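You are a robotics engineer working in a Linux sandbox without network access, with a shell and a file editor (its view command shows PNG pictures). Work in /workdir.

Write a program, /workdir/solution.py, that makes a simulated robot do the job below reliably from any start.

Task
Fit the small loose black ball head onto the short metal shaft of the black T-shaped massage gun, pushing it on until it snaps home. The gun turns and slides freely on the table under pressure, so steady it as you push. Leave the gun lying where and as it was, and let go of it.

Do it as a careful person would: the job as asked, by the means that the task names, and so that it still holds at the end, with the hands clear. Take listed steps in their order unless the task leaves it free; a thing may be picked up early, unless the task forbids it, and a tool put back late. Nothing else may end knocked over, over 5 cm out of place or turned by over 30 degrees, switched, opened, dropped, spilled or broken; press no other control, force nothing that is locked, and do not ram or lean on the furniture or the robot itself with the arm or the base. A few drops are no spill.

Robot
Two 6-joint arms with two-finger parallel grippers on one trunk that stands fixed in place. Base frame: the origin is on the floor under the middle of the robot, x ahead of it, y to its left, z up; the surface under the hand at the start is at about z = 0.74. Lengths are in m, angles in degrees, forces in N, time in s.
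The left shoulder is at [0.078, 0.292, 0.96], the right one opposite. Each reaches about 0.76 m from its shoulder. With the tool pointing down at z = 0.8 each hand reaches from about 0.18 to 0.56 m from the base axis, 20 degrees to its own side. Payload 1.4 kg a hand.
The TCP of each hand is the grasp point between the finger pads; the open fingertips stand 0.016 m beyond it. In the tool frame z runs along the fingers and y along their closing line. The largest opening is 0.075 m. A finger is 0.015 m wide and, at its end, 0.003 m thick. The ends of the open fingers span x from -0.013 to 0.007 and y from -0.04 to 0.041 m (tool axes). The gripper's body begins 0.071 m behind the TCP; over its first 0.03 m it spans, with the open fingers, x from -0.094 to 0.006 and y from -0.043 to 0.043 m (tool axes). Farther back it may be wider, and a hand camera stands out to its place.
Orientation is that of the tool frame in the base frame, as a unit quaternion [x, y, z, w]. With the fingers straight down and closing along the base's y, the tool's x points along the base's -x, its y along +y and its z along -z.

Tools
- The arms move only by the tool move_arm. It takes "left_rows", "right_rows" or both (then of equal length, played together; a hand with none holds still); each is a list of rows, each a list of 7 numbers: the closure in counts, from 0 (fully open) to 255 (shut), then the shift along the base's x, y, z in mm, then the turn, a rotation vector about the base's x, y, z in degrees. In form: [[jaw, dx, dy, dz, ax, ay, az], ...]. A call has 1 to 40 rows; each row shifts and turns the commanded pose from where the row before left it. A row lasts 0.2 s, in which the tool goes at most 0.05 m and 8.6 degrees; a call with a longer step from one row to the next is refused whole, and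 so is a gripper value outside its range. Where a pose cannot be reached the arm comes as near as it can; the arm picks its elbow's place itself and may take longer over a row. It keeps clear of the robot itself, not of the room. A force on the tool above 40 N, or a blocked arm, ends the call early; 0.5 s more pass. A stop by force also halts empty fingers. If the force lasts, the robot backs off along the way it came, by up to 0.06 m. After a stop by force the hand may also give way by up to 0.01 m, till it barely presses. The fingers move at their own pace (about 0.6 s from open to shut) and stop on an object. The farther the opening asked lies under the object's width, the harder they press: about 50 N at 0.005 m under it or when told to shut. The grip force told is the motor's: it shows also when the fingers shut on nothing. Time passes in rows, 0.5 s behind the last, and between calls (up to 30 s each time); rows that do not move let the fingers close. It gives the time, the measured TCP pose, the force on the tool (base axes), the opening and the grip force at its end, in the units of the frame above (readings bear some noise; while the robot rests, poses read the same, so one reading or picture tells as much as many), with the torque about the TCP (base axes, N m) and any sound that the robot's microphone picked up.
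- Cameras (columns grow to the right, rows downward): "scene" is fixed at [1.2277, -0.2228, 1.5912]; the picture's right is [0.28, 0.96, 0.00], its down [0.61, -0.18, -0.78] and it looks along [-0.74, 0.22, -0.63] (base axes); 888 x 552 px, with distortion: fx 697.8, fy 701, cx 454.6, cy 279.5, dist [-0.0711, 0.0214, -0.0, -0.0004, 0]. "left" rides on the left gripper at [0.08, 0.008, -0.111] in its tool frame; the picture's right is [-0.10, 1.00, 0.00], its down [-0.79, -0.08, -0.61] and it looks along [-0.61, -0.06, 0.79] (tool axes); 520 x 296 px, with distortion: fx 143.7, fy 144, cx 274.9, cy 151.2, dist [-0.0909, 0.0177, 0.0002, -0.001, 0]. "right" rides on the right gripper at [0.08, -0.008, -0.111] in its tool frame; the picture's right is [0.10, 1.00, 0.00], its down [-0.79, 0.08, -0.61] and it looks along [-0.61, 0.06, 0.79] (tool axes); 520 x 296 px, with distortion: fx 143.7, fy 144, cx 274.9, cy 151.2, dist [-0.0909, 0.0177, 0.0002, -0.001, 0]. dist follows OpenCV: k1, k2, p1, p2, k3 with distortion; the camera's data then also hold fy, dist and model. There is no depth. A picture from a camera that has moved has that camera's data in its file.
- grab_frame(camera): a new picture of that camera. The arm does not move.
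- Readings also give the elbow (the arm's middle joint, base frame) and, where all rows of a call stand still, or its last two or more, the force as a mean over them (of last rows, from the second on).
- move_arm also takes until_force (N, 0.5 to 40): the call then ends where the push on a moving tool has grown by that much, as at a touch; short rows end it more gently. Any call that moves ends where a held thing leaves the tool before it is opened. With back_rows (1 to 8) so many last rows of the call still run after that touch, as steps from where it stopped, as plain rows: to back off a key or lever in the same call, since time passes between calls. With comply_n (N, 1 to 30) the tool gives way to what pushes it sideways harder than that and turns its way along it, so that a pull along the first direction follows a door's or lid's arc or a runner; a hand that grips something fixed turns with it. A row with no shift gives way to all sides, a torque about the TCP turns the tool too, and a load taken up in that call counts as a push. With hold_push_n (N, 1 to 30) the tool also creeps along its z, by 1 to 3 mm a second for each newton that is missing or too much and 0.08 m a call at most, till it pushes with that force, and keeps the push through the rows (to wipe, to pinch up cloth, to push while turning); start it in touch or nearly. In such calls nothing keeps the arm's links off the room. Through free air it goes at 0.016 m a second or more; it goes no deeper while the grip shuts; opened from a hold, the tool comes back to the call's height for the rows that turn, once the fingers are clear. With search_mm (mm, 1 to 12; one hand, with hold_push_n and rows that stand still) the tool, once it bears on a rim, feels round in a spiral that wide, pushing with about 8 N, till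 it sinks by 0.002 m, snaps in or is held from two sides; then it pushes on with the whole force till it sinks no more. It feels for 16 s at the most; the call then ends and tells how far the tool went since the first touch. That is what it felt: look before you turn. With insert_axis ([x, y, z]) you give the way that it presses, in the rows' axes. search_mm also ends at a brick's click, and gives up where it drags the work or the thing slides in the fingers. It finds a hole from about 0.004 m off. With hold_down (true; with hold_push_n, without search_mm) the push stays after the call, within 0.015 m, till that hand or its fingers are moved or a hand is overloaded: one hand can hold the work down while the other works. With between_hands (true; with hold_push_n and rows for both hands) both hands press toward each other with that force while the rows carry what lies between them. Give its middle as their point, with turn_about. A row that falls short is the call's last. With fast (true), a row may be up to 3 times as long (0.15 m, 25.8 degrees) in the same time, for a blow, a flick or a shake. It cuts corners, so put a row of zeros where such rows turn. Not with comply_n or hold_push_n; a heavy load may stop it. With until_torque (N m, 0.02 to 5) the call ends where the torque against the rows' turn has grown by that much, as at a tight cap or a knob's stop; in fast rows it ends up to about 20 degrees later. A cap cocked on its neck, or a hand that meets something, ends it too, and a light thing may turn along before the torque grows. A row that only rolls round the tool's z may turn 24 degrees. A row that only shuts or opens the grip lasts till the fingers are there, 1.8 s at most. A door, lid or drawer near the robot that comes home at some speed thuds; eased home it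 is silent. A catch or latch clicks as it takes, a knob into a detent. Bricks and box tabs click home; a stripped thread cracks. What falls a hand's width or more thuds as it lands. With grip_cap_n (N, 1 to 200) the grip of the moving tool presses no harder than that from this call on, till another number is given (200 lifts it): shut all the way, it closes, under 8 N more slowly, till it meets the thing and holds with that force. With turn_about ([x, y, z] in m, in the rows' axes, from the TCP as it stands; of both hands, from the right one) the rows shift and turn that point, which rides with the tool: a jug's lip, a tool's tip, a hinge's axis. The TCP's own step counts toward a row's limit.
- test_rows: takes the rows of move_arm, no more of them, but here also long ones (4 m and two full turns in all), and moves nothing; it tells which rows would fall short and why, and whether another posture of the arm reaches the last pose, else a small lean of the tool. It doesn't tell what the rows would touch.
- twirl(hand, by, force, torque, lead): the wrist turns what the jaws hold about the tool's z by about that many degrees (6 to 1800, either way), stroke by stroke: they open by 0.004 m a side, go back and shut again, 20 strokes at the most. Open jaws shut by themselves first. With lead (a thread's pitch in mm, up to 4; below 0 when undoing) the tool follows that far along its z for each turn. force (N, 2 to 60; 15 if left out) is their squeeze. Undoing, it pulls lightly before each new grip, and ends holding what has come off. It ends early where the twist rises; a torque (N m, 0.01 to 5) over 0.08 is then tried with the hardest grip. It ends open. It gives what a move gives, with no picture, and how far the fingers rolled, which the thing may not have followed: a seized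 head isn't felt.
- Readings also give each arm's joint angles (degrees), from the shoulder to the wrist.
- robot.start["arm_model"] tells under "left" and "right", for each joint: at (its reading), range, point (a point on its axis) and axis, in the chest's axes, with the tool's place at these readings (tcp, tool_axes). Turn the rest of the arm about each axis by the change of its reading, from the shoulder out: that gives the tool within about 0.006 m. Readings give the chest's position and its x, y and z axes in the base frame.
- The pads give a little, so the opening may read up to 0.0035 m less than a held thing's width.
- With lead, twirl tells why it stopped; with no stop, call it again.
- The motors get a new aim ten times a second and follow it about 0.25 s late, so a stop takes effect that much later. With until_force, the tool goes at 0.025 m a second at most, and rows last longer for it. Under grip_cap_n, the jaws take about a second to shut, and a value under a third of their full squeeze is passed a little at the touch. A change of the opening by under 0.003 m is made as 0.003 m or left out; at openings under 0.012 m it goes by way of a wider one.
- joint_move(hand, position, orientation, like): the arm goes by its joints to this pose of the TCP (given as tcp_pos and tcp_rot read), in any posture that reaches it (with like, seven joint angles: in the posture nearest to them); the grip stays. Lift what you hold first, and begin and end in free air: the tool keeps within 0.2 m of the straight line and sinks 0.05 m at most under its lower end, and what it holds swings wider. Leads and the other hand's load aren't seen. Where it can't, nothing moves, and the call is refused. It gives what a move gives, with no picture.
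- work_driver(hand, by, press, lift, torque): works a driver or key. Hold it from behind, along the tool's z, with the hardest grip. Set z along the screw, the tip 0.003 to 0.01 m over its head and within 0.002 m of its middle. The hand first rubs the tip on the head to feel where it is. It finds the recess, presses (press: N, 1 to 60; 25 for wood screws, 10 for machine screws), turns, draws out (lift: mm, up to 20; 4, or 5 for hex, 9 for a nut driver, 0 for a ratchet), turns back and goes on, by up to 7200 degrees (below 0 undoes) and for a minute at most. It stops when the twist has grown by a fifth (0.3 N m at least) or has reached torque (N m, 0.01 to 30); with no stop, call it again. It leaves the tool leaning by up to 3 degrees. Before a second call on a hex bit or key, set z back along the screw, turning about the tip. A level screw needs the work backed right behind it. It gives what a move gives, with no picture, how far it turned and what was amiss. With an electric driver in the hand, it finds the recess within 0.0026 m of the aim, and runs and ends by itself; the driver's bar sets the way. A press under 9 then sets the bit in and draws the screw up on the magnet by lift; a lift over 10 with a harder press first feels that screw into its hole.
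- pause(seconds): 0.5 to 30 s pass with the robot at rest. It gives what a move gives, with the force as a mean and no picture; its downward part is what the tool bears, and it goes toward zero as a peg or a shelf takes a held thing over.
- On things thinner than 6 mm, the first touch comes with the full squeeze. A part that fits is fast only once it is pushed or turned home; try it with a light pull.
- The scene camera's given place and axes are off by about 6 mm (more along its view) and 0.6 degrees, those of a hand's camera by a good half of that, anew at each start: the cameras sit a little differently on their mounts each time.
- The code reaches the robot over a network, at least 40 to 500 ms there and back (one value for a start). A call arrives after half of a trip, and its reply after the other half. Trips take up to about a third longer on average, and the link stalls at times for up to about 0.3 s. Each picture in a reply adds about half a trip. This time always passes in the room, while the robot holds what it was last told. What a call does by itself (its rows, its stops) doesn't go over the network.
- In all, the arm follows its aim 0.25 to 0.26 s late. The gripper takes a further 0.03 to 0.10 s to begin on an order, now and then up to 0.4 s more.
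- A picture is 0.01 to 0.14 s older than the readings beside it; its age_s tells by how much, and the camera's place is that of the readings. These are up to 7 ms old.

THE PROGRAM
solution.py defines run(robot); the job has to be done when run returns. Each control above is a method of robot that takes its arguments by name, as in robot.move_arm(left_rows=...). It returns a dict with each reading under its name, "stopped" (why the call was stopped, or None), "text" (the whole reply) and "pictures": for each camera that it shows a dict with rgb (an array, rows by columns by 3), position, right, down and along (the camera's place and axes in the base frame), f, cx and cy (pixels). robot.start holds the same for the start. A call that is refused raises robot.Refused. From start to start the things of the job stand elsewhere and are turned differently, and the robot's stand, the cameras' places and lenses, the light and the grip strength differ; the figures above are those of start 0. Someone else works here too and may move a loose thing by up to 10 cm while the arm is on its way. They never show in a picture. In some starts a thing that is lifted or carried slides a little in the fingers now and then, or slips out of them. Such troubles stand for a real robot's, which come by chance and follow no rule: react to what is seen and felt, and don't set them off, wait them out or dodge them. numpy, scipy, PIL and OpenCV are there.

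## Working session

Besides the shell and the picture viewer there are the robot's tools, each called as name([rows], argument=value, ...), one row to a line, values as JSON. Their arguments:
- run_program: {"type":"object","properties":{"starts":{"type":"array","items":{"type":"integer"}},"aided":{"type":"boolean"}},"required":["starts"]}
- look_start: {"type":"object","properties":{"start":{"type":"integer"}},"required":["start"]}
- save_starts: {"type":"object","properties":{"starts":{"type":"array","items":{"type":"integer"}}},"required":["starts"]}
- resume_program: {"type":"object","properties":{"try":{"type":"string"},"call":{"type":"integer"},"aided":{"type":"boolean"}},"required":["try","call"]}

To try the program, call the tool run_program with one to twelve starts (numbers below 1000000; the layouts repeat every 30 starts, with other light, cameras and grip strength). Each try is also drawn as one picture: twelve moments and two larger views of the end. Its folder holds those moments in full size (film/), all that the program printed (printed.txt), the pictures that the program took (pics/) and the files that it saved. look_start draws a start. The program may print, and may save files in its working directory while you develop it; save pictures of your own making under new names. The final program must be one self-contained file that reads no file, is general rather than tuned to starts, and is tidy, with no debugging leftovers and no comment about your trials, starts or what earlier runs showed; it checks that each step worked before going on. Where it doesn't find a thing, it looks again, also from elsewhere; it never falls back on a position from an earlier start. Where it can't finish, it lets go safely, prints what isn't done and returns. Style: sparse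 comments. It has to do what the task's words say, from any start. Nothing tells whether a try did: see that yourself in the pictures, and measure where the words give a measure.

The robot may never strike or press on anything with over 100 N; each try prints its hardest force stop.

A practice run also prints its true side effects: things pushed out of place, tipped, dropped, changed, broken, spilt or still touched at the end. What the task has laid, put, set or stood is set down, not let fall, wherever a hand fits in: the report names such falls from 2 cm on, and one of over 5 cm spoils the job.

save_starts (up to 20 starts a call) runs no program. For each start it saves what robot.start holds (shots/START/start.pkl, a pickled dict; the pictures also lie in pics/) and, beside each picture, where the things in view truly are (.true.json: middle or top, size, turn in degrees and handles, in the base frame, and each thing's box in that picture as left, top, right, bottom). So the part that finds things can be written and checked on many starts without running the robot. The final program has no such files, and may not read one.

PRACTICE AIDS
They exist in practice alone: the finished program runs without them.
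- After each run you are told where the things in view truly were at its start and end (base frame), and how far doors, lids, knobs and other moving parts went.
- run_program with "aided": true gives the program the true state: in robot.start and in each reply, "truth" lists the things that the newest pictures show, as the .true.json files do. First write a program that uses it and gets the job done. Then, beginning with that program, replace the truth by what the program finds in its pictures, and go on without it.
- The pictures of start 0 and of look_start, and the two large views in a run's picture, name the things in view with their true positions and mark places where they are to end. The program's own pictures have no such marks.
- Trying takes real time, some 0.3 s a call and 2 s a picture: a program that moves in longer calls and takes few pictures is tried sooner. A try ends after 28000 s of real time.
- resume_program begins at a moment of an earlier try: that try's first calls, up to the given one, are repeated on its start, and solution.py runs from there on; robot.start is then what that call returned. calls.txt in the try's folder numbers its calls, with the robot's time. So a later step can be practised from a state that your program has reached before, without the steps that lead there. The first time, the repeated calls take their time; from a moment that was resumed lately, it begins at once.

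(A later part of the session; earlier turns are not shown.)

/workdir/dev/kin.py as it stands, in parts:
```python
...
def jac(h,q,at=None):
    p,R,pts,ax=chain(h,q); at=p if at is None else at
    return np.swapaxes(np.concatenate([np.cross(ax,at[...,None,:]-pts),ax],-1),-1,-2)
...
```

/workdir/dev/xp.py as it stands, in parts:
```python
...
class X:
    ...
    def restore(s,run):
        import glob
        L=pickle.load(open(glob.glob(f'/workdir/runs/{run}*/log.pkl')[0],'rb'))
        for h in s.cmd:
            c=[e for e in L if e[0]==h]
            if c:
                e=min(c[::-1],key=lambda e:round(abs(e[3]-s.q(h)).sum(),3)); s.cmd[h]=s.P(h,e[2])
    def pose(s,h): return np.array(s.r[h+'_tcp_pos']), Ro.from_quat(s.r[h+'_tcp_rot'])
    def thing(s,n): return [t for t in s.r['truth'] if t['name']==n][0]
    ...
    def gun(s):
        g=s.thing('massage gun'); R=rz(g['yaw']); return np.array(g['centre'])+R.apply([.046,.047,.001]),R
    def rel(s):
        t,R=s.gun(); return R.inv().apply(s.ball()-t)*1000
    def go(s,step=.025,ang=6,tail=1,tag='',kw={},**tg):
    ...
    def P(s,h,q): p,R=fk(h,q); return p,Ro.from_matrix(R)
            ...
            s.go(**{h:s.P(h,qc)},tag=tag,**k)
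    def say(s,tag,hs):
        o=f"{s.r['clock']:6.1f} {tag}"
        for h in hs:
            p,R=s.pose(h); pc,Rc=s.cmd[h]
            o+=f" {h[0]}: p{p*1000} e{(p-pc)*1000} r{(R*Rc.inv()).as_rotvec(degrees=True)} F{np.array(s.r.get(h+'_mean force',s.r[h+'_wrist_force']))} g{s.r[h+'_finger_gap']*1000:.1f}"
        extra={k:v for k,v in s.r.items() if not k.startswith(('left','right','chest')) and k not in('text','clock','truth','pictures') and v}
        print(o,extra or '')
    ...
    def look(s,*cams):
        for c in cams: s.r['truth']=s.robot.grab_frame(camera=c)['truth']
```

View /workdir/dev/v.png

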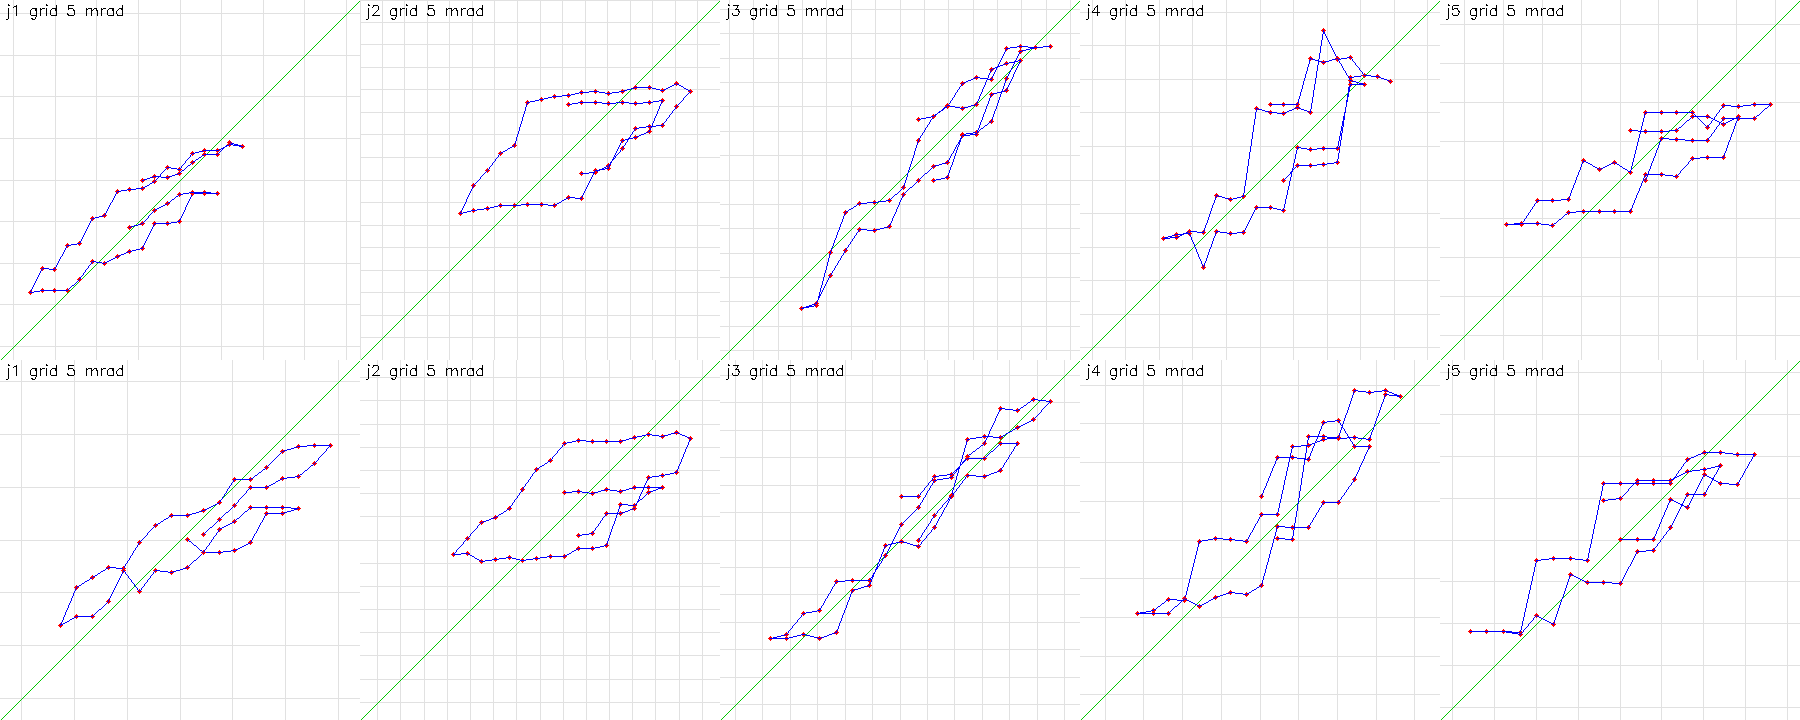

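```bash
cd /workdir; python3 - <<'E'
s=open('dev/xp.py').read()
s=s.replace("    def say(","""    def fine(s,h,p,n=5,tol=.0007,tag='fine',gain=.85):
        for i in range(n):
            q=s.q(h); p0,R0=s.pose(h)
            if np.linalg.norm(p0-p)<tol: break
            w=np.array([1,0,1,1,1,.2]); d=w*(np.linalg.pinv(jac(h,q)[:3]*w)@(p-p0))
            qc=s.qc(h)+d*gain; qc[1]=q[1]+.004
            s.go(**{h:s.P(h,qc)},tag=tag,tail=0,step=.004)
    def say(""")
open('dev/xp.py','w').write(s)
E
cat > solution.py <<'E'
import sys; sys.path.insert(0,'/workdir/dev')
from xp import *
def run(robot):
    x=X(robot); x.restore('010'); x.look('scene'); t,G=x.gun(); ax=G.apply([1,0,0]); at=t+ax*.028
    for gx in(33,32,30,29,28):
        t,G=x.gun()
        x.fine('right',x.pose('right')[0]+G.apply(np.array([gx,0,0])-x.rel())/1000); print('rel',x.rel())
    x.look('left','right')
    q0={h:x.qc(h) for h in x.cmd}
    d={h:sg*jac(h,x.q(h),at)[:3].T@ax/K for h,sg in(('left',1),('right',-1))}
    dn=jac('left',x.q('left'))[:3].T@[0,0,-1]/K
    for f in(1,2,3,4,6,8,10,12,14,16):
        x.go(tag=f'F{f}',tail=2,step=.004,left=x.P('left',q0['left']+d['left']*f*.5+dn*f*.7),right=x.P('right',q0['right']+d['right']*f)); g=x.thing('massage gun'); print('   rel',x.rel(),g['centre'],g['yaw'],g['tilt'])
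    x.look('left','right')
E
```

```text
(no output)
```

resume_program(try="010_start1", call=29, aided=true)

```text
start 1: the program ran to its end; ended at 55 s after 25 calls; force stops 0; side effects: gun head is still touched; massage gun is still touched; picture: runs/013_start1/film.png
truly, at the start (base frame, m): massage gun middle [0.363, 0.012, 0.76], turned -71.0 degrees; ball head middle [0.37, -0.11, 0.755], turned -90.0 degrees; mate cup middle [0.558, -0.267, 0.788], turned -90.0 degrees; flask cup middle [0.558, -0.365, 0.972], turned -70.0 degrees; vacuum flask middle [0.558, -0.365, 0.857], turned -70.0 degrees; flat side panel middle [0.615, 0.219, 0.74], its own corners [[0.509, 0.277, 0.74], [0.507, 0.165, 0.74], [0.722, 0.161, 0.74], [0.724, 0.273, 0.74]], 100% lying open; phone middle [0.647, -0.12, 0.79], turned -130.0 degrees; flat side panel middle [0.676, 0.211, 0.741], its own corners [[0.572, 0.273, 0.741], [0.565, 0.162, 0.741], [0.78, 0.148, 0.74], [0.787, 0.26, 0.74]], 100% lying open; inner tier steel tube middle [0.567, 0.502, 0.951], turned -164.0 degrees; panel sleeve middle [0.566, 0.506, 0.951], turned -164.0 degrees; inner tier side panel middle [0.566, 0.506, 0.85], its own corners [[0.55, 0.56, 0.758], [0.582, 0.452, 0.758], [0.582, 0.452, 0.942], [0.55, 0.56, 0.942]], 5% lying open; pen middle [0.55, -0.46, 0.745], turned -30.0 degrees; carton lid middle [0.733, -0.188, 0.795], turned to -0.0 degrees (shut 0.0, open 170.0); panel sleeve middle [0.566, 0.506, 0.748], turned -164.0 degrees; green carton middle [0.733, -0.188, 0.767], turned -130.0 degrees; black case middle [0.695, -0.366, 0.767], turned -130.0 degrees
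truly, at the end (base frame, m): massage gun middle [0.363, 0.012, 0.76], turned -70.0 degrees; ball head middle [0.431, -0.041, 0.761], turned -159.0 degrees; phone middle [0.647, -0.12, 0.79], turned -130.0 degrees; mate cup middle [0.558, -0.267, 0.788], turned -90.0 degrees; loose steel tube middle [0.729, 0.003, 0.745], turned -90.0 degrees; loose steel tube middle [0.741, -0.022, 0.745], turned -92.0 degrees; flat side panel middle [0.615, 0.219, 0.74], its own corners [[0.509, 0.277, 0.74], [0.507, 0.165, 0.74], [0.722, 0.161, 0.74], [0.724, 0.273, 0.74]], 100% lying open; green carton middle [0.733, -0.188, 0.767], turned -130.0 degrees; carton lid middle [0.733, -0.188, 0.795], turned to -0.0 degrees (shut 0.0, open 170.0); loose steel tube middle [0.77, -0.01, 0.745], turned -92.0 degrees; loose steel tube middle [0.775, -0.042, 0.745], turned -92.0 degrees; flat side panel middle [0.676, 0.211, 0.741], its own corners [[0.572, 0.273, 0.741], [0.565, 0.162, 0.741], [0.78, 0.148, 0.74], [0.787, 0.26, 0.74]], 100% lying open; flask cup middle [0.558, -0.365, 0.972], turned -70.0 degrees
truly, parts that move: carton lid turns from 0 (shut) to 170 (open) degrees: -0 at the start, -0 to -0 on the way, -0 at the end
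F[-3.3 -2.3  1.7] g28.3 
  39.5 fine r: p[430.2 -40.8 762.3] e[ 2.2 -1.8  0.2] r[-0.4 -0.5 -0. ] F[-6.1 -2.4  1.8] g28.3 
rel [28.1 -0.6  0. ]
rel [28.1 -0.6  0. ]
  41.0 F1 l: p[363.2  25.  766.8] e[-1.5  9.6 -6. ] r[1.6 0.5 0.6] F[ 1.3 -0.3  0.2] g36.6 r: p[429.4 -39.9 762.7] e[ 3.2 -4.5 -1. ] r[-1.1 -0.6 -0. ] F[-1.9 -2.1  0.5] g28.3 
   rel [28.1 -0.6  0. ] [0.363, 0.011, 0.76] -71.0 1
  42.4 F2 l: p[363.2  24.5 766.4] e[-0.9 11.4 -5.7] r[2.  0.5 0.9] F[ 1.1  0.7 -0. ] g36.6 r: p[429.4 -39.6 762.8] e[ 5.  -7.7 -2.4] r[-1.7 -0.9 -0.3] F[ 1. -2.  0.] g28.3 
   rel [28.1 -0.6  0. ] [0.363, 0.011, 0.76] -71.0 1
  43.8 F3 l: p[363.1  24.3 766.4] e[-0.3 13.5 -5. ] r[2.4 0.3 1.3] F[0.2 1.5 0.1] g36.6 r: p[429.2 -39.4 762.9] e[  6.6 -11.   -3.9] r[-2.4 -1.2 -0.7] F[ 1.9 -2.9  0.3] g28.3 
   rel [28.1 -0.6  0. ] [0.363, 0.011, 0.76] -71.0 1
  45.1 F4 l: p[362.8  24.2 766.3] e[ 0.  15.7 -4.4] r[2.7 0.1 1.8] F[0.1 2.5 0.3] g36.6 r: p[428.9 -39.  762.9] e[  8.2 -14.1  -5.5] r[-3.1 -1.3 -0.8] F[-2.2 -4.7  0.6] g28.3 
   rel [27.2 -0.3  0. ] [0.363, 0.011, 0.76] -71.0 1
  46.7 F6 l: p[362.5  24.3 766.4] e[ 1.1 20.5 -3. ] r[ 3.5 -0.2  2.6] F[1.  1.4 1.2] g36.6 r: p[428.8 -38.5 762.9] e[ 11.9 -20.5  -8.8] r[-4.3 -1.7 -1.4] F[ 2.3 -5.5 -0.2] g28.3 
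   rel [27.2 -0.3  0. ] [0.363, 0.011, 0.76] -71.0 1
  48.2 F8 l: p[362.2  24.5 766.2] e[ 2.2 25.3 -1.9] r[ 4.3 -0.4  3.6] F[-2.2  5.4  3. ] g36.6 r: p[428.4 -37.4 763.1] e[ 15.3 -26.1 -12. ] r[-5.4 -2.1 -2. ] F[ 1.  -7.3  0.7] g28.2 
   rel [27.2 -0.3  0. ] [0.363, 0.011, 0.76] -71.0 1
  49.8 F10 l: p[362.1  24.4 766.2] e[ 3.6 29.8 -0.7] r[ 5.1 -0.7  4.5] F[-2.2  5.8  4.3] g36.6 r: p[428.3 -36.7 763. ] e[ 19.2 -32.  -15.5] r[-6.7 -2.8 -2.5] F[ 5.3 -8.1 -0.3] g28.2 
   rel [26.3  0.   0. ] [0.363, 0.011, 0.76] -71.0 1
  51.3 F12 l: p[361.7  23.9 765.9] e[ 4.7 33.9  0.1] r[ 6.  -1.   5.4] F[-3.2  7.8  6.7] g36.6 r: p[427.9 -35.9 763.3] e[ 22.8 -37.7 -18.7] r[-7.9 -3.3 -3. ] F[  3.  -10.4   0.1] g28.2 
   rel [27.2 -0.3  0. ] [0.363, 0.012, 0.76] -71.0 1
  52.9 F14 l: p[361.5  24.  765.8] e[ 6.1 38.6  1. ] r[ 6.8 -1.3  6.3] F[-3.9  9.1  8. ] g36.6 r: p[427.7 -35.  763.4] e[ 26.6 -43.2 -22.1] r[-9.1 -3.8 -3.4] F[  9.6 -10.6  -1.2] g28.2 
   rel [27.2 -0.3  0. ] [0.363, 0.012, 0.76] -71.0 1
  54.5 F16 l: p[361.4  24.1 765.8] e[ 7.6 43.3  2. ] r[ 7.6 -1.4  7.3] F[-4.   8.5  9. ] g36.6 r: p[427.5 -34.1 763.3] e[ 30.6 -48.5 -25.9] r[-10.5  -4.3  -4. ] F[  6.2 -13.1  -0.5] g28.2 
   rel [27.1 -1.2  0. ] [0.363, 0.012, 0.76] -70.0 1
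```

```bash
cd /workdir; head -36 runs/013_start1/printed.txt | cut -c1-220
```

```text
  32.7 fine r: p[435.  -45.1 762.5] e[1.5 0.1 0.4] r[-0.5 -0.7  0.2] F[-0.4  0.4  0.5] g28.3 
  33.5 fine r: p[433.5 -46.2 761.8] e[ 1.4  0.7 -0.1] r[-0.4 -1.   0.4] F[ 4.6  0.8 -0.6] g28.3 
  34.2 fine r: p[433.8 -46.6 762.3] e[ 1.7  1.  -0.2] r[-0.3 -1.   0.3] F[0.3 1.  0.7] g28.3 
rel [32.9  0.9  0. ]
  35.0 fine r: p[432.2 -47.2 762.2] e[ 1.1 -0.  -0.2] r[-0.4 -0.6  0.2] F[-3.5 -0.3  0.1] g28.3 
  35.8 fine r: p[432.7 -46.8 762.5] e[ 1.5 -0.6  0.5] r[-0.4 -0.6  0.1] F[-4.6 -0.6  1.1] g28.3 
  36.5 fine r: p[432.5 -46.6 762.7] e[ 1.4 -0.9  1.1] r[-0.4 -0.5 -0. ] F[-3.2 -0.3  1.7] g28.3 
rel [33.5 -0.3  0. ]
  37.3 fine r: p[432.5 -44.6 762.7] e[ 2.1 -1.9  0.9] r[-0.4 -0.4 -0.1] F[-2.8 -1.3  1. ] g28.3 
  38.0 fine r: p[432.2 -42.9 762.7] e[ 2.5 -1.4  0.9] r[-0.3 -0.7  0. ] F[ 0.8 -0.8  1.7] g28.3 
rel [32.   1.2  0. ]
  38.8 fine r: p[429.9 -41.1 762.3] e[ 1.9 -1.7  0.3] r[-0.4 -0.6 -0.1] F[-3.3 -2.3  1.7] g28.3 
  39.5 fine r: p[430.2 -40.8 762.3] e[ 2.2 -1.8  0.2] r[-0.4 -0.5 -0. ] F[-6.1 -2.4  1.8] g28.3 
rel [28.1 -0.6  0. ]
rel [28.1 -0.6  0. ]
  41.0 F1 l: p[363.2  25.  766.8] e[-1.5  9.6 -6. ] r[1.6 0.5 0.6] F[ 1.3 -0.3  0.2] g36.6 r: p[429.4 -39.9 762.7] e[ 3.2 -4.5 -1. ] r[-1.1 -0.6 -0. ] F[-1.9 -2.1  0.5] g28.3 
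   rel [28.1 -0.6  0. ] [0.363, 0.011, 0.76] -71.0 1
  42.4 F2 l: p[363.2  24.5 766.4] e[-0.9 11.4 -5.7] r[2.  0.5 0.9] F[ 1.1  0.7 -0. ] g36.6 r: p[429.4 -39.6 762.8] e[ 5.  -7.7 -2.4] r[-1.7 -0.9 -0.3] F[ 1. -2.  0.] g28.3 
   rel [28.1 -0.6  0. ] [0.363, 0.011, 0.76] -71.0 1
  43.8 F3 l: p[363.1  24.3 766.4] e[-0.3 13.5 -5. ] r[2.4 0.3 1.3] F[0.2 1.5 0.1] g36.6 r: p[429.2 -39.4 762.9] e[  6.6 -11.   -3.9] r[-2.4 -1.2 -0.7] F[ 1.9 -2.9  0.3] g28.3 
   rel [28.1 -0.6  0. ] [0.363, 0.011, 0.76] -71.0 1
  45.1 F4 l: p[362.8  24.2 766.3] e[ 0.  15.7 -4.4] r[2.7 0.1 1.8] F[0.1 2.5 0.3] g36.6 r: p[428.9 -39.  762.9] e[  8.2 -14.1  -5.5] r[-3.1 -1.3 -0.8] F[-2.2 -4.7  0.6] g28.3 
   rel [27.2 -0.3  0. ] [0.363, 0.011, 0.76] -71.0 1
  46.7 F6 l: p[362.5  24.3 766.4] e[ 1.1 20.5 -3. ] r[ 3.5 -0.2  2.6] F[1.  1.4 1.2] g36.6 r: p[428.8 -38.5 762.9] e[ 11.9 -20.5  -8.8] r[-4.3 -1.7 -1.4] F[ 2.3 -5.5 -0.2] g28.3 
   rel [27.2 -0.3  0. ] [0.363, 0.011, 0.76] -71.0 1
  48.2 F8 l: p[362.2  24.5 766.2] e[ 2.2 25.3 -1.9] r[ 4.3 -0.4  3.6] F[-2.2  5.4  3. ] g36.6 r: p[428.4 -37.4 763.1] e[ 15.3 -26.1 -12. ] r[-5.4 -2.1 -2. ] F[ 1.  -7.3  0.7] g28.2 
   rel [27.2 -0.3  0. ] [0.363, 0.011, 0.76] -71.0 1
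  49.8 F10 l: p[362.1  24.4 766.2] e[ 3.6 29.8 -0.7] r[ 5.1 -0.7  4.5] F[-2.2  5.8  4.3] g36.6 r: p[428.3 -36.7 763. ] e[ 19.2 -32.  -15.5] r[-6.7 -2.8 -2.5] F[ 5.3 -8.1 -0.3] g28.2 
   rel [26.3  0.   0. ] [0.363, 0.011, 0.76] -71.0 1
  51.3 F12 l: p[361.7  23.9 765.9] e[ 4.7 33.9  0.1] r[ 6.  -1.   5.4] F[-3.2  7.8  6.7] g36.6 r: p[427.9 -35.9 763.3] e[ 22.8 -37.7 -18.7] r[-7.9 -3.3 -3. ] F[  3.  -10.4   0.1] g28.2 
   rel [27.2 -0.3  0. ] [0.363, 0.012, 0.76] -71.0 1
  52.9 F14 l: p[361.5  24.  765.8] e[ 6.1 38.6  1. ] r[ 6.8 -1.3  6.3] F[-3.9  9.1  8. ] g36.6 r: p[427.7 -35.  763.4] e[ 26.6 -43.2 -22.1] r[-9.1 -3.8 -3.4] F[  9.6 -10.6  -1.2] g28.2 
   rel [27.2 -0.3  0. ] [0.363, 0.012, 0.76] -71.0 1
  54.5 F16 l: p[361.4  24.1 765.8] e[ 7.6 43.3  2. ] r[ 7.6 -1.4  7.3] F[-4.   8.5  9. ] g36.6 r: p[427.5 -34.1 763.3] e[ 30.6 -48.5 -25.9] r[-10.5  -4.3  -4. ] F[  6.2 -13.1  -0.5] g28.2 
   rel [27.1 -1.2  0. ] [0.363, 0.012, 0.76] -70.0 1
```

```bash
cd /workdir; tail -3 runs/013_start1/calls.txt; cat > solution.py <<'E'
import sys; sys.path.insert(0,'/workdir/dev')
from xp import *
def run(robot):
    x=X(robot); x.restore('013'); x.look('scene'); t,G=x.gun(); ax=G.apply([1,0,0]); at=t+ax*.028
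    q0={h:x.qc(h) for h in x.cmd}
    d={h:sg*jac(h,x.q(h),at)[:3].T@ax/K for h,sg in(('left',1),('right',-1))}
    dn=jac('left',x.q('left'))[:3].T@[0,0,-1]/K
    for f in(2,4,6,8,10,12,14,16):
        x.go(tag=f'F{f+16}',tail=2,step=.004,left=x.P('left',q0['left']+d['left']*f*.5+dn*f*.7),right=x.P('right',q0['right']+d['right']*f)); g=x.thing('massage gun'); print('   rel',x.rel(),g['centre'],g['yaw'],g['tilt'])
        if x.r['stopped']: break
    x.look('left','right')
E
```

```text
52 54.5 s move_arm
53 54.5 s grab_frame
54 54.6 s grab_frame
```

resume_program(try="013_start1", call=54, aided=true)

```text
start 1: the program ran to its end; ended at 67 s after 11 calls; force stops 0; side effects: gun head is still touched; massage gun is still touched; picture: runs/014_start1/film.png
truly, at the start (base frame, m): massage gun middle [0.363, 0.012, 0.76], turned -71.0 degrees; ball head middle [0.37, -0.11, 0.755], turned -90.0 degrees; mate cup middle [0.558, -0.267, 0.788], turned -90.0 degrees; flask cup middle [0.558, -0.365, 0.972], turned -70.0 degrees; vacuum flask middle [0.558, -0.365, 0.857], turned -70.0 degrees; flat side panel middle [0.615, 0.219, 0.74], its own corners [[0.509, 0.277, 0.74], [0.507, 0.165, 0.74], [0.722, 0.161, 0.74], [0.724, 0.273, 0.74]], 100% lying open; phone middle [0.647, -0.12, 0.79], turned -130.0 degrees; flat side panel middle [0.676, 0.211, 0.741], its own corners [[0.572, 0.273, 0.741], [0.565, 0.162, 0.741], [0.78, 0.148, 0.74], [0.787, 0.26, 0.74]], 100% lying open; inner tier steel tube middle [0.567, 0.502, 0.951], turned -164.0 degrees; panel sleeve middle [0.566, 0.506, 0.951], turned -164.0 degrees; inner tier side panel middle [0.566, 0.506, 0.85], its own corners [[0.55, 0.56, 0.758], [0.582, 0.452,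 0.758], [0.582, 0.452, 0.942], [0.55, 0.56, 0.942]], 5% lying open; pen middle [0.55, -0.46, 0.745], turned -30.0 degrees; carton lid middle [0.733, -0.188, 0.795], turned to -0.0 degrees (shut 0.0, open 170.0); panel sleeve middle [0.566, 0.506, 0.748], turned -164.0 degrees; green carton middle [0.733, -0.188, 0.767], turned -130.0 degrees; black case middle [0.695, -0.366, 0.767], turned -130.0 degrees
truly, at the end (base frame, m): massage gun middle [0.361, 0.017, 0.76], turned -69.0 degrees; ball head middle [0.431, -0.034, 0.761], turned -159.0 degrees; phone middle [0.647, -0.12, 0.79], turned -130.0 degrees; loose steel tube middle [0.729, 0.003, 0.745], turned -90.0 degrees; loose steel tube middle [0.741, -0.022, 0.745], turned -92.0 degrees; flat side panel middle [0.615, 0.219, 0.74], its own corners [[0.509, 0.277, 0.74], [0.507, 0.165, 0.74], [0.722, 0.161, 0.74], [0.724, 0.273, 0.74]], 100% lying open; loose steel tube middle [0.77, -0.01, 0.745], turned -92.0 degrees; green carton middle [0.733, -0.188, 0.767], turned -130.0 degrees; carton lid middle [0.733, -0.188, 0.795], turned to -0.0 degrees (shut 0.0, open 170.0); loose steel tube middle [0.775, -0.042, 0.745], turned -92.0 degrees; flat side panel middle [0.676, 0.211, 0.741], its own corners [[0.572, 0.273, 0.741], [0.565, 0.162, 0.741], [0.78, 0.148, 0.74], [0.787, 0.26, 0.74]], 100% lying open; flask cup middle [0.558, -0.365, 0.972], turned -70.0 degrees
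truly, parts that move: carton lid turns from 0 (shut) to 170 (open) degrees: -0 at the start, -0 to -0 on the way, -0 at the end
  56.2 F18 l: p[361.2  24.2 765.7] e[ 8.9 48.   2.8] r[ 8.4 -1.6  8.4] F[-3.2  9.  10.5] g36.6 r: p[427.3 -33.4 763.4] e[ 34.6 -53.8 -29.4] r[-11.6  -4.9  -4.4] F[  4.7 -14.6   0. ] g28.2 
   rel [27.4 -0.3  0. ] [0.362, 0.012, 0.76] -70.0 1
  57.8 F20 l: p[361.1  24.3 765.6] e[10.4 52.6  3.5] r[ 9.2 -1.8  9.2] F[-4.   8.6 11.8] g36.6 r: p[426.8 -32.5 763.8] e[ 38.5 -58.8 -32.8] r[-12.9  -5.6  -5. ] F[  4.9 -16.5  -0. ] g28.2 
   rel [27.4 -0.3  0. ] [0.362, 0.013, 0.76] -70.0 1
  59.4 F22 l: p[360.8  24.6 765.6] e[11.7 57.5  4.3] r[10.  -1.9 10.1] F[-3.5  9.8 12.2] g36.6 r: p[426.4 -31.9 764.1] e[ 42.5 -64.  -36.2] r[-14.1  -6.1  -5.4] F[  1.6 -18.7  -0.1] g28.2 
   rel [27.4 -0.3  0. ] [0.362, 0.013, 0.76] -70.0 1
  60.9 F24 l: p[360.6  25.  765.4] e[13.1 62.4  4.7] r[10.9 -2.  11. ] F[-4.4 10.6 14.4] g36.6 r: p[426.2 -30.5 764.3] e[ 46.7 -68.2 -39.9] r[-15.3  -6.8  -6. ] F[  7.4 -18.9  -1.6] g28.2 
   rel [27.4 -0.3  0. ] [0.362, 0.014, 0.76] -70.0 1
  62.5 F26 l: p[359.5  27.3 765.3] e[13.7 69.2  5.3] r[11.6 -2.1 12.4] F[-5.1 12.  16.9] g36.6 r: p[425.4 -26.8 764.2] e[ 50.4 -70.  -43.9] r[-16.3  -7.6  -6.3] F[  6.8 -20.3  -0.3] g28.2 
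   rel [26.7  0.1  0. ] [0.361, 0.016, 0.76] -69.0 1
  64.0 F28 l: p[359.3  27.2 765.2] e[15.3 73.6  5.7] r[12.5 -2.2 13.3] F[-6.2 15.6 17.4] g36.6 r: p[425.1 -26.4 764.4] e[ 54.6 -74.9 -47.6] r[-17.4  -8.3  -6.8] F[  5.6 -21.9  -0.2] g28.2 
   rel [26.7  0.1  0. ] [0.361, 0.016, 0.76] -69.0 1
  65.4 F30 l: p[358.9  27.4 765.1] e[16.7 78.2  6.1] r[13.3 -2.3 14.4] F[-6.1 15.  19.1] g36.6 r: p[424.7 -25.3 764.6] e[ 58.7 -79.  -51.4] r[-18.4  -9.   -7.5] F[  9.7 -22.3  -1.2] g28.2 
   rel [26.7  0.1  0. ] [0.361, 0.017, 0.76] -69.0 1
  66.8 F32 l: p[358.7  27.4 765. ] e[18.3 82.6  6.4] r[14.1 -2.4 15.2] F[-6.1 15.2 20.6] g36.6 r: p[424.3 -24.4 764.5] e[ 62.9 -83.1 -55.6] r[-19.7  -9.6  -7.9] F[  6.1 -25.3  -1. ] g28.2 
   rel [26.7  0.1  0. ] [0.361, 0.017, 0.76] -69.0 1
```

```bash
cd /workdir; tail -1 runs/014_start1/calls.txt; cat > solution.py <<'E'
import sys; sys.path.insert(0,'/workdir/dev')
from xp import *
def run(robot):
    x=X(robot); x.restore('014'); x.look('scene'); t,G=x.gun(); ax=G.apply([1,0,0]); at=t+ax*.028
    print(robot.start['text'])
    x.go(tag='unload',tail=2,step=.01,left=x.pose('left'),right=x.pose('right')); print('   rel',x.rel())
    q0=x.qc('right'); d=jac('right',x.q('right'),at)[:3].T@ax/K
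    for f in (1,2,3):
        x.go(tag='pull',right=x.P('right',q0+d*f)); print('   rel',x.rel())
    x.look('left','right')
E
```

```text
65 66.9 s grab_frame
```

resume_program(try="014_start1", call=65, aided=true)

```text
start 1: the program ran to its end; ended at 73 s after 7 calls; force stops 0; side effects: gun head is still touched; massage gun is still touched; picture: runs/015_start1/film.png
truly, at the start (base frame, m): massage gun middle [0.363, 0.012, 0.76], turned -71.0 degrees; ball head middle [0.37, -0.11, 0.755], turned -90.0 degrees; mate cup middle [0.558, -0.267, 0.788], turned -90.0 degrees; flask cup middle [0.558, -0.365, 0.972], turned -70.0 degrees; vacuum flask middle [0.558, -0.365, 0.857], turned -70.0 degrees; flat side panel middle [0.615, 0.219, 0.74], its own corners [[0.509, 0.277, 0.74], [0.507, 0.165, 0.74], [0.722, 0.161, 0.74], [0.724, 0.273, 0.74]], 100% lying open; phone middle [0.647, -0.12, 0.79], turned -130.0 degrees; flat side panel middle [0.676, 0.211, 0.741], its own corners [[0.572, 0.273, 0.741], [0.565, 0.162, 0.741], [0.78, 0.148, 0.74], [0.787, 0.26, 0.74]], 100% lying open; inner tier steel tube middle [0.567, 0.502, 0.951], turned -164.0 degrees; panel sleeve middle [0.566, 0.506, 0.951], turned -164.0 degrees; inner tier side panel middle [0.566, 0.506, 0.85], its own corners [[0.55, 0.56, 0.758], [0.582, 0.452, 0.758], [0.582, 0.452, 0.942], [0.55, 0.56, 0.942]], 5% lying open; pen middle [0.55, -0.46, 0.745], turned -30.0 degrees; carton lid middle [0.733, -0.188, 0.795], turned to -0.0 degrees (shut 0.0, open 170.0); panel sleeve middle [0.566, 0.506, 0.748], turned -164.0 degrees; green carton middle [0.733, -0.188, 0.767], turned -130.0 degrees; black case middle [0.695, -0.366, 0.767], turned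 -130.0 degrees
truly, at the end (base frame, m): massage gun middle [0.36, 0.018, 0.76], turned -69.0 degrees; ball head middle [0.43, -0.036, 0.758], turned -158.0 degrees; phone middle [0.647, -0.12, 0.79], turned -130.0 degrees; mate cup middle [0.558, -0.267, 0.788], turned -90.0 degrees; loose steel tube middle [0.729, 0.003, 0.745], turned -90.0 degrees; loose steel tube middle [0.741, -0.022, 0.745], turned -92.0 degrees; flat side panel middle [0.615, 0.219, 0.74], its own corners [[0.509, 0.277, 0.74], [0.507, 0.165, 0.74], [0.722, 0.161, 0.74], [0.724, 0.273, 0.74]], 100% lying open; green carton middle [0.733, -0.188, 0.767], turned -130.0 degrees; loose steel tube middle [0.77, -0.01, 0.745], turned -92.0 degrees; carton lid middle [0.733, -0.188, 0.795], turned to -0.0 degrees (shut 0.0, open 170.0); loose steel tube middle [0.775, -0.042, 0.745], turned -92.0 degrees; flat side panel middle [0.676, 0.211, 0.741], its own corners [[0.572, 0.273, 0.741], [0.565, 0.162, 0.741], [0.78, 0.148, 0.74], [0.787, 0.26, 0.74]], 100% lying open; flask cup middle [0.558, -0.365, 0.972], turned -70.0 degrees
truly, parts that move: carton lid turns from 0 (shut) to 170 (open) degrees: -0 at the start, -0 to -0 on the way, -0 at the end
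taken
  70.3 unload l: p[359.7  32.9 766.1] e[1.  5.4 1.1] r[ 0.7 -0.3  0.7] F[ 1.2 -0.9  0.7] g36.6 r: p[428.7 -29.5 763.4] e[ 4.5 -5.1 -1.4] r[-1.  -0.4 -0.4] F[-3.9 -2.1  1. ] g28.2 
   rel [26.7  0.1  1. ]
  71.3 pull r: p[428.5 -29.7 761.4] e[ 2.3 -1.8 -1.9] r[-0.3 -0.3 -0.2] F[ 3.4  0.7 -0.9] g28.2 
   rel [26.7  0.1 -1. ]
  72.2 pull r: p[427.7 -31.5 760.9] e[-0.5 -0.1 -0.9] r[ 0.   0.1 -0. ] F[-2.5 -1.2 -0.6] g28.2 
   rel [27.3 -1.2 -2. ]
  73.2 pull r: p[429.4 -33.7 759.9] e[-0.8  1.3 -0.4] r[0.2 0.2 0.1] F[-1.8 -0.4 -0.5] g28.2 
   rel [29.5 -1.  -3. ]
```

```bash
cd /workdir; ls; ls dev runs; cat dev/xp.py; cat dev/kin.py; cat solution.py
```

```text
dev
pics
runs
shots
solution.py
start0
dev:
__pycache__
balls.png
crop.py
fitgun.py
guns.png
kin.py
kin0.py
logs.py
ls.py
m0.png
m1.png
m2.png
m3.png
overlay.py
plan0.py
sheet.py
v.png
vis0.py
xp.py

runs:
003_start22
004_start26
005_start3
006_start3
007_start3
008_start3
009_start1
010_start1
011_start1
012_start10
012_start17
013_start1
014_start1
015_start1
import numpy as np
from scipy.spatial.transform import Rotation as Ro
from kin import *
import pickle
np.set_printoptions(precision=1,suppress=True,linewidth=200)
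DOWN=Ro.from_quat([0,1,0,0])
def rz(a): return Ro.from_euler('z',a,degrees=True)
def rv(v): return Ro.from_rotvec(v,degrees=True)
BP=np.array([.003,.018,.002,.005,.004,.004]);BM=np.array([-.003,-.009,-.014,-.005,-.004,-.004])
K=np.array([80,80,80,10,10,10.])
class X:
    def __init__(s,robot):
        s.robot=robot; s.log=[]; s.r=robot.start
        s.cmd={h:s.pose(h) for h in('left','right')}; s.jaw={h:(0 if s.r[h+'_finger_gap']>.07 else 255) for h in s.cmd}
    def restore(s,run):
        import glob
        L=pickle.load(open(glob.glob(f'/workdir/runs/{run}*/log.pkl')[0],'rb'))
        for h in s.cmd:
            c=[e for e in L if e[0]==h]
            if c:
                e=min(c[::-1],key=lambda e:round(abs(e[3]-s.q(h)).sum(),3)); s.cmd[h]=s.P(h,e[2])
    def pose(s,h): return np.array(s.r[h+'_tcp_pos']), Ro.from_quat(s.r[h+'_tcp_rot'])
    def thing(s,n): return [t for t in s.r['truth'] if t['name']==n][0]
    def ball(s): return np.array(s.thing('ball head')['centre'])
    def gun(s):
        g=s.thing('massage gun'); R=rz(g['yaw']); return np.array(g['centre'])+R.apply([.046,.047,.001]),R
    def rel(s):
        t,R=s.gun(); return R.inv().apply(s.ball()-t)*1000
    def go(s,step=.025,ang=6,tail=1,tag='',kw={},**tg):
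        n=1
        for h,(p,R) in tg.items():
            p0,R0=s.cmd[h]; n=max(n,np.ceil(np.linalg.norm(p-p0)/step),np.ceil(np.degrees((R*R0.inv()).magnitude())/ang))
        n=int(n); a={}
        for h,(p,R) in tg.items():
            p0,R0=s.cmd[h]; a[h+'_rows']=[[s.jaw[h],*((p-p0)*1000/n),*((R*R0.inv()).as_rotvec(degrees=True)/n)]]*n+[[s.jaw[h],0,0,0,0,0,0]]*tail
            s.cmd[h]=(np.array(p),R)
        s.r=s.robot.move_arm(**a,**kw); s.say(tag,tg)
        for h in tg: s.log.append((h,tag,s.qc(h),s.q(h),np.r_[s.r.get(h+'_mean force',s.r[h+'_wrist_force']),s.r[h+'_ft_torque']]))
        pickle.dump(s.log,open('log.pkl','wb'))
    def q(s,h):
        a=s.r[h+'_joint angles']; sg=-1 if h=='left' else 1
        q=np.radians([sg*a[0],a[1],a[3]-13.72,a[4],-sg*(a[5]-90),sg*a[6]])
        p,R=s.pose(h); p0,R0=fk(h,q); J=jac(h,q)
        W=np.r_[[1/3e-5]*3,[1/6e-4]*3]; e=np.r_[p-p0,Ro.from_matrix(R.as_matrix()@R0.T).as_rotvec()]
        return q+np.linalg.lstsq(np.vstack([J*W[:,None],np.eye(6)/5e-4]),np.r_[e*W,np.zeros(6)],rcond=None)[0]
    def qc(s,h): p,R=s.cmd[h]; return ik(h,p,R.as_matrix())
    def P(s,h,q): p,R=fk(h,q); return p,Ro.from_matrix(R)
    def servo(s,h,p,R,n=4,tag='servo',tol=.0008,**k):
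        for i in range(n):
            q=s.q(h); e=s.qc(h)-q; p0,R0=s.pose(h); J=jac(h,q)
            if np.linalg.norm(p0-p)<tol: break
            if np.linalg.norm(p0-p)>.008: d=ik(h,p,R.as_matrix())-q
            else:
                w=np.array([1,.5,.5,1,1,.3]); d=w*(np.linalg.pinv(J[:3]*w)@(p-p0))
            lever=np.linalg.norm(J[:3],axis=0)
            en=np.where(d>0,np.maximum(BP,np.minimum(e,BP+.02)),np.minimum(BM,np.maximum(e,BM-.02)))
            qc=np.where(abs(d)*np.maximum(lever,.1)>.0003,q+d+en,q+e)
            s.go(**{h:s.P(h,qc)},tag=tag,**k)
    def fine(s,h,p,n=5,tol=.0007,tag='fine',gain=.85):
        for i in range(n):
            q=s.q(h); p0,R0=s.pose(h)
            if np.linalg.norm(p0-p)<tol: break
            w=np.array([1,0,1,1,1,.2]); d=w*(np.linalg.pinv(jac(h,q)[:3]*w)@(p-p0))
            qc=s.qc(h)+d*gain; qc[1]=q[1]+.004
            s.go(**{h:s.P(h,qc)},tag=tag,tail=0,step=.004)
    def say(s,tag,hs):
        o=f"{s.r['clock']:6.1f} {tag}"
        for h in hs:
            p,R=s.pose(h); pc,Rc=s.cmd[h]
            o+=f" {h[0]}: p{p*1000} e{(p-pc)*1000} r{(R*Rc.inv()).as_rotvec(degrees=True)} F{np.array(s.r.get(h+'_mean force',s.r[h+'_wrist_force']))} g{s.r[h+'_finger_gap']*1000:.1f}"
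        extra={k:v for k,v in s.r.items() if not k.startswith(('left','right','chest')) and k not in('text','clock','truth','pictures') and v}
        print(o,extra or '')
    def by(s,h,d,**k): s.go(**{h:(s.cmd[h][0]+np.array(d)/1000,s.cmd[h][1])},**k)
    def grip(s,h,j,**k): s.jaw[h]=j; s.go(**{h:s.cmd[h]},tail=0,tag='grip',**k)
    def look(s,*cams):
        for c in cams: s.r['truth']=s.robot.grab_frame(camera=c)['truth']
import numpy as np
from scipy.spatial.transform import Rotation as Ro
UP=np.array([0,0,1.])
def unit(v): return v/np.linalg.norm(v,axis=-1,keepdims=True)
def dot(a,b): return (a*b).sum(-1)
BASE={'left':np.array([.06,.3,.96]),'right':np.array([.06,-.3,.96])}
L0,L1,L2,L3=.02,.264,.2523,.074
WR=np.array([-.044,0,-.1663])
E2,E3=np.radians([175.03,13.76])
LO=np.radians([-140,-88,0,-88,-88,-118]); HI=np.radians([140,118,161,88,88,118])
def ik(h,p,R):
    p=np.asarray(p,float); W=p+R@WR-BASE[h]
    a=np.arctan2(W[...,1],W[...,0]); o=np.zeros_like(a)
    rad=np.stack([np.cos(a),np.sin(a),o],-1); n=np.stack([-np.sin(a),np.cos(a),o],-1)
    z=R[...,2]; side=np.arcsin(np.clip(dot(z,n),-1,1)); e3=np.arctan2(z[...,2],dot(z,rad))
    e3=np.where(e3>np.pi/2,e3-2*np.pi,e3)
    u=np.cos(e3)[...,None]*rad+np.sin(e3)[...,None]*UP
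    x0=np.cross(n,u); y0=np.cross(z,x0)
    roll=np.arctan2(dot(R[...,0],y0),dot(R[...,0],x0))
    r=dot(W,rad)-L0-L3*np.cos(e3); hh=W[...,2]-L3*np.sin(e3); d=np.hypot(r,hh)
    with np.errstate(invalid='ignore'):
        bend=np.arccos((d*d-L1*L1-L2*L2)/(2*L1*L2))
    e1=np.arctan2(hh,r)+np.arctan2(L2*np.sin(bend),L1+L2*np.cos(bend))
    return np.stack([a,np.pi/2-e1,bend,e1-bend-E3-e3,side,roll],-1)
def chain(h,q):
    a,q2,q3,q4,side,roll=np.moveaxis(np.asarray(q)[...,None],-2,0)
    rad=np.cos(a)*[1,0,0]+np.sin(a)*[0,1,0]; n=np.cross(UP,rad)
    e1=np.pi/2-q2; e2=e1-q3; e3=e2-q4-E3
    d=lambda e:np.cos(e)*rad+np.sin(e)*UP
    S=BASE[h]+L0*rad; E=S+L1*d(e1); P=E+L2*d(e2); u=d(e3); W=P+L3*u
    z=np.cos(side)*u+np.sin(side)*n; x0=np.cross(n,u); y0=np.cross(z,x0)
    x=np.cos(roll)*x0+np.sin(roll)*y0
    R=np.stack([x,np.cross(z,x),z],-1); p=W-R@WR
    pts=np.stack([BASE[h]+0*S,S,E,P,W,W],-2); axes=np.stack([UP+0*S,n,n,n,-x0,z],-2)
    return p,R,pts,axes
def fk(h,q): return chain(h,q)[:2]
def jac(h,q,at=None):
    p,R,pts,ax=chain(h,q); at=p if at is None else at
    return np.swapaxes(np.concatenate([np.cross(ax,at[...,None,:]-pts),ax],-1),-1,-2)
if __name__=='__main__':
    import pickle
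    np.set_printoptions(precision=3,suppress=True)
    d=pickle.load(open('shots/3/start.pkl','rb'))
    for h in BASE:
        p=np.array(d[h+'_tcp_pos']);R=Ro.from_quat(d[h+'_tcp_rot']).as_matrix()
        q=ik(h,p,R); print(np.degrees(q),d['arm_model'][h]['at'],fk(h,q)[0]-p)
    q=np.array([.3,.5,1.5,.4,.3,-.7]); p,R=fk(h,q); print(ik(h,p,R)); J=jac(h,q)
    for i in range(6):
        p2,R2=fk(h,q+np.eye(6)[i]*1e-6); print(np.r_[p2-p,Ro.from_matrix(R2@R.T).as_rotvec()]/1e-6-J[:,i])
    print(np.degrees(ik('right',[0.6186, -0.1504, 1.1045],Ro.from_quat([0.0, 0.642, 0.005, 0.767]).as_matrix())),[20.9, 20.3, 0.0, 107.5, -48.6, 110.2, -3.4])
import sys; sys.path.insert(0,'/workdir/dev')
from xp import *
def run(robot):
    x=X(robot); x.restore('014'); x.look('scene'); t,G=x.gun(); ax=G.apply([1,0,0]); at=t+ax*.028
    print(robot.start['text'])
    x.go(tag='unload',tail=2,step=.01,left=x.pose('left'),right=x.pose('right')); print('   rel',x.rel())
    q0=x.qc('right'); d=jac('right',x.q('right'),at)[:3].T@ax/K
    for f in (1,2,3):
        x.go(tag='pull',right=x.P('right',q0+d*f)); print('   rel',x.rel())
    x.look('left','right')
```

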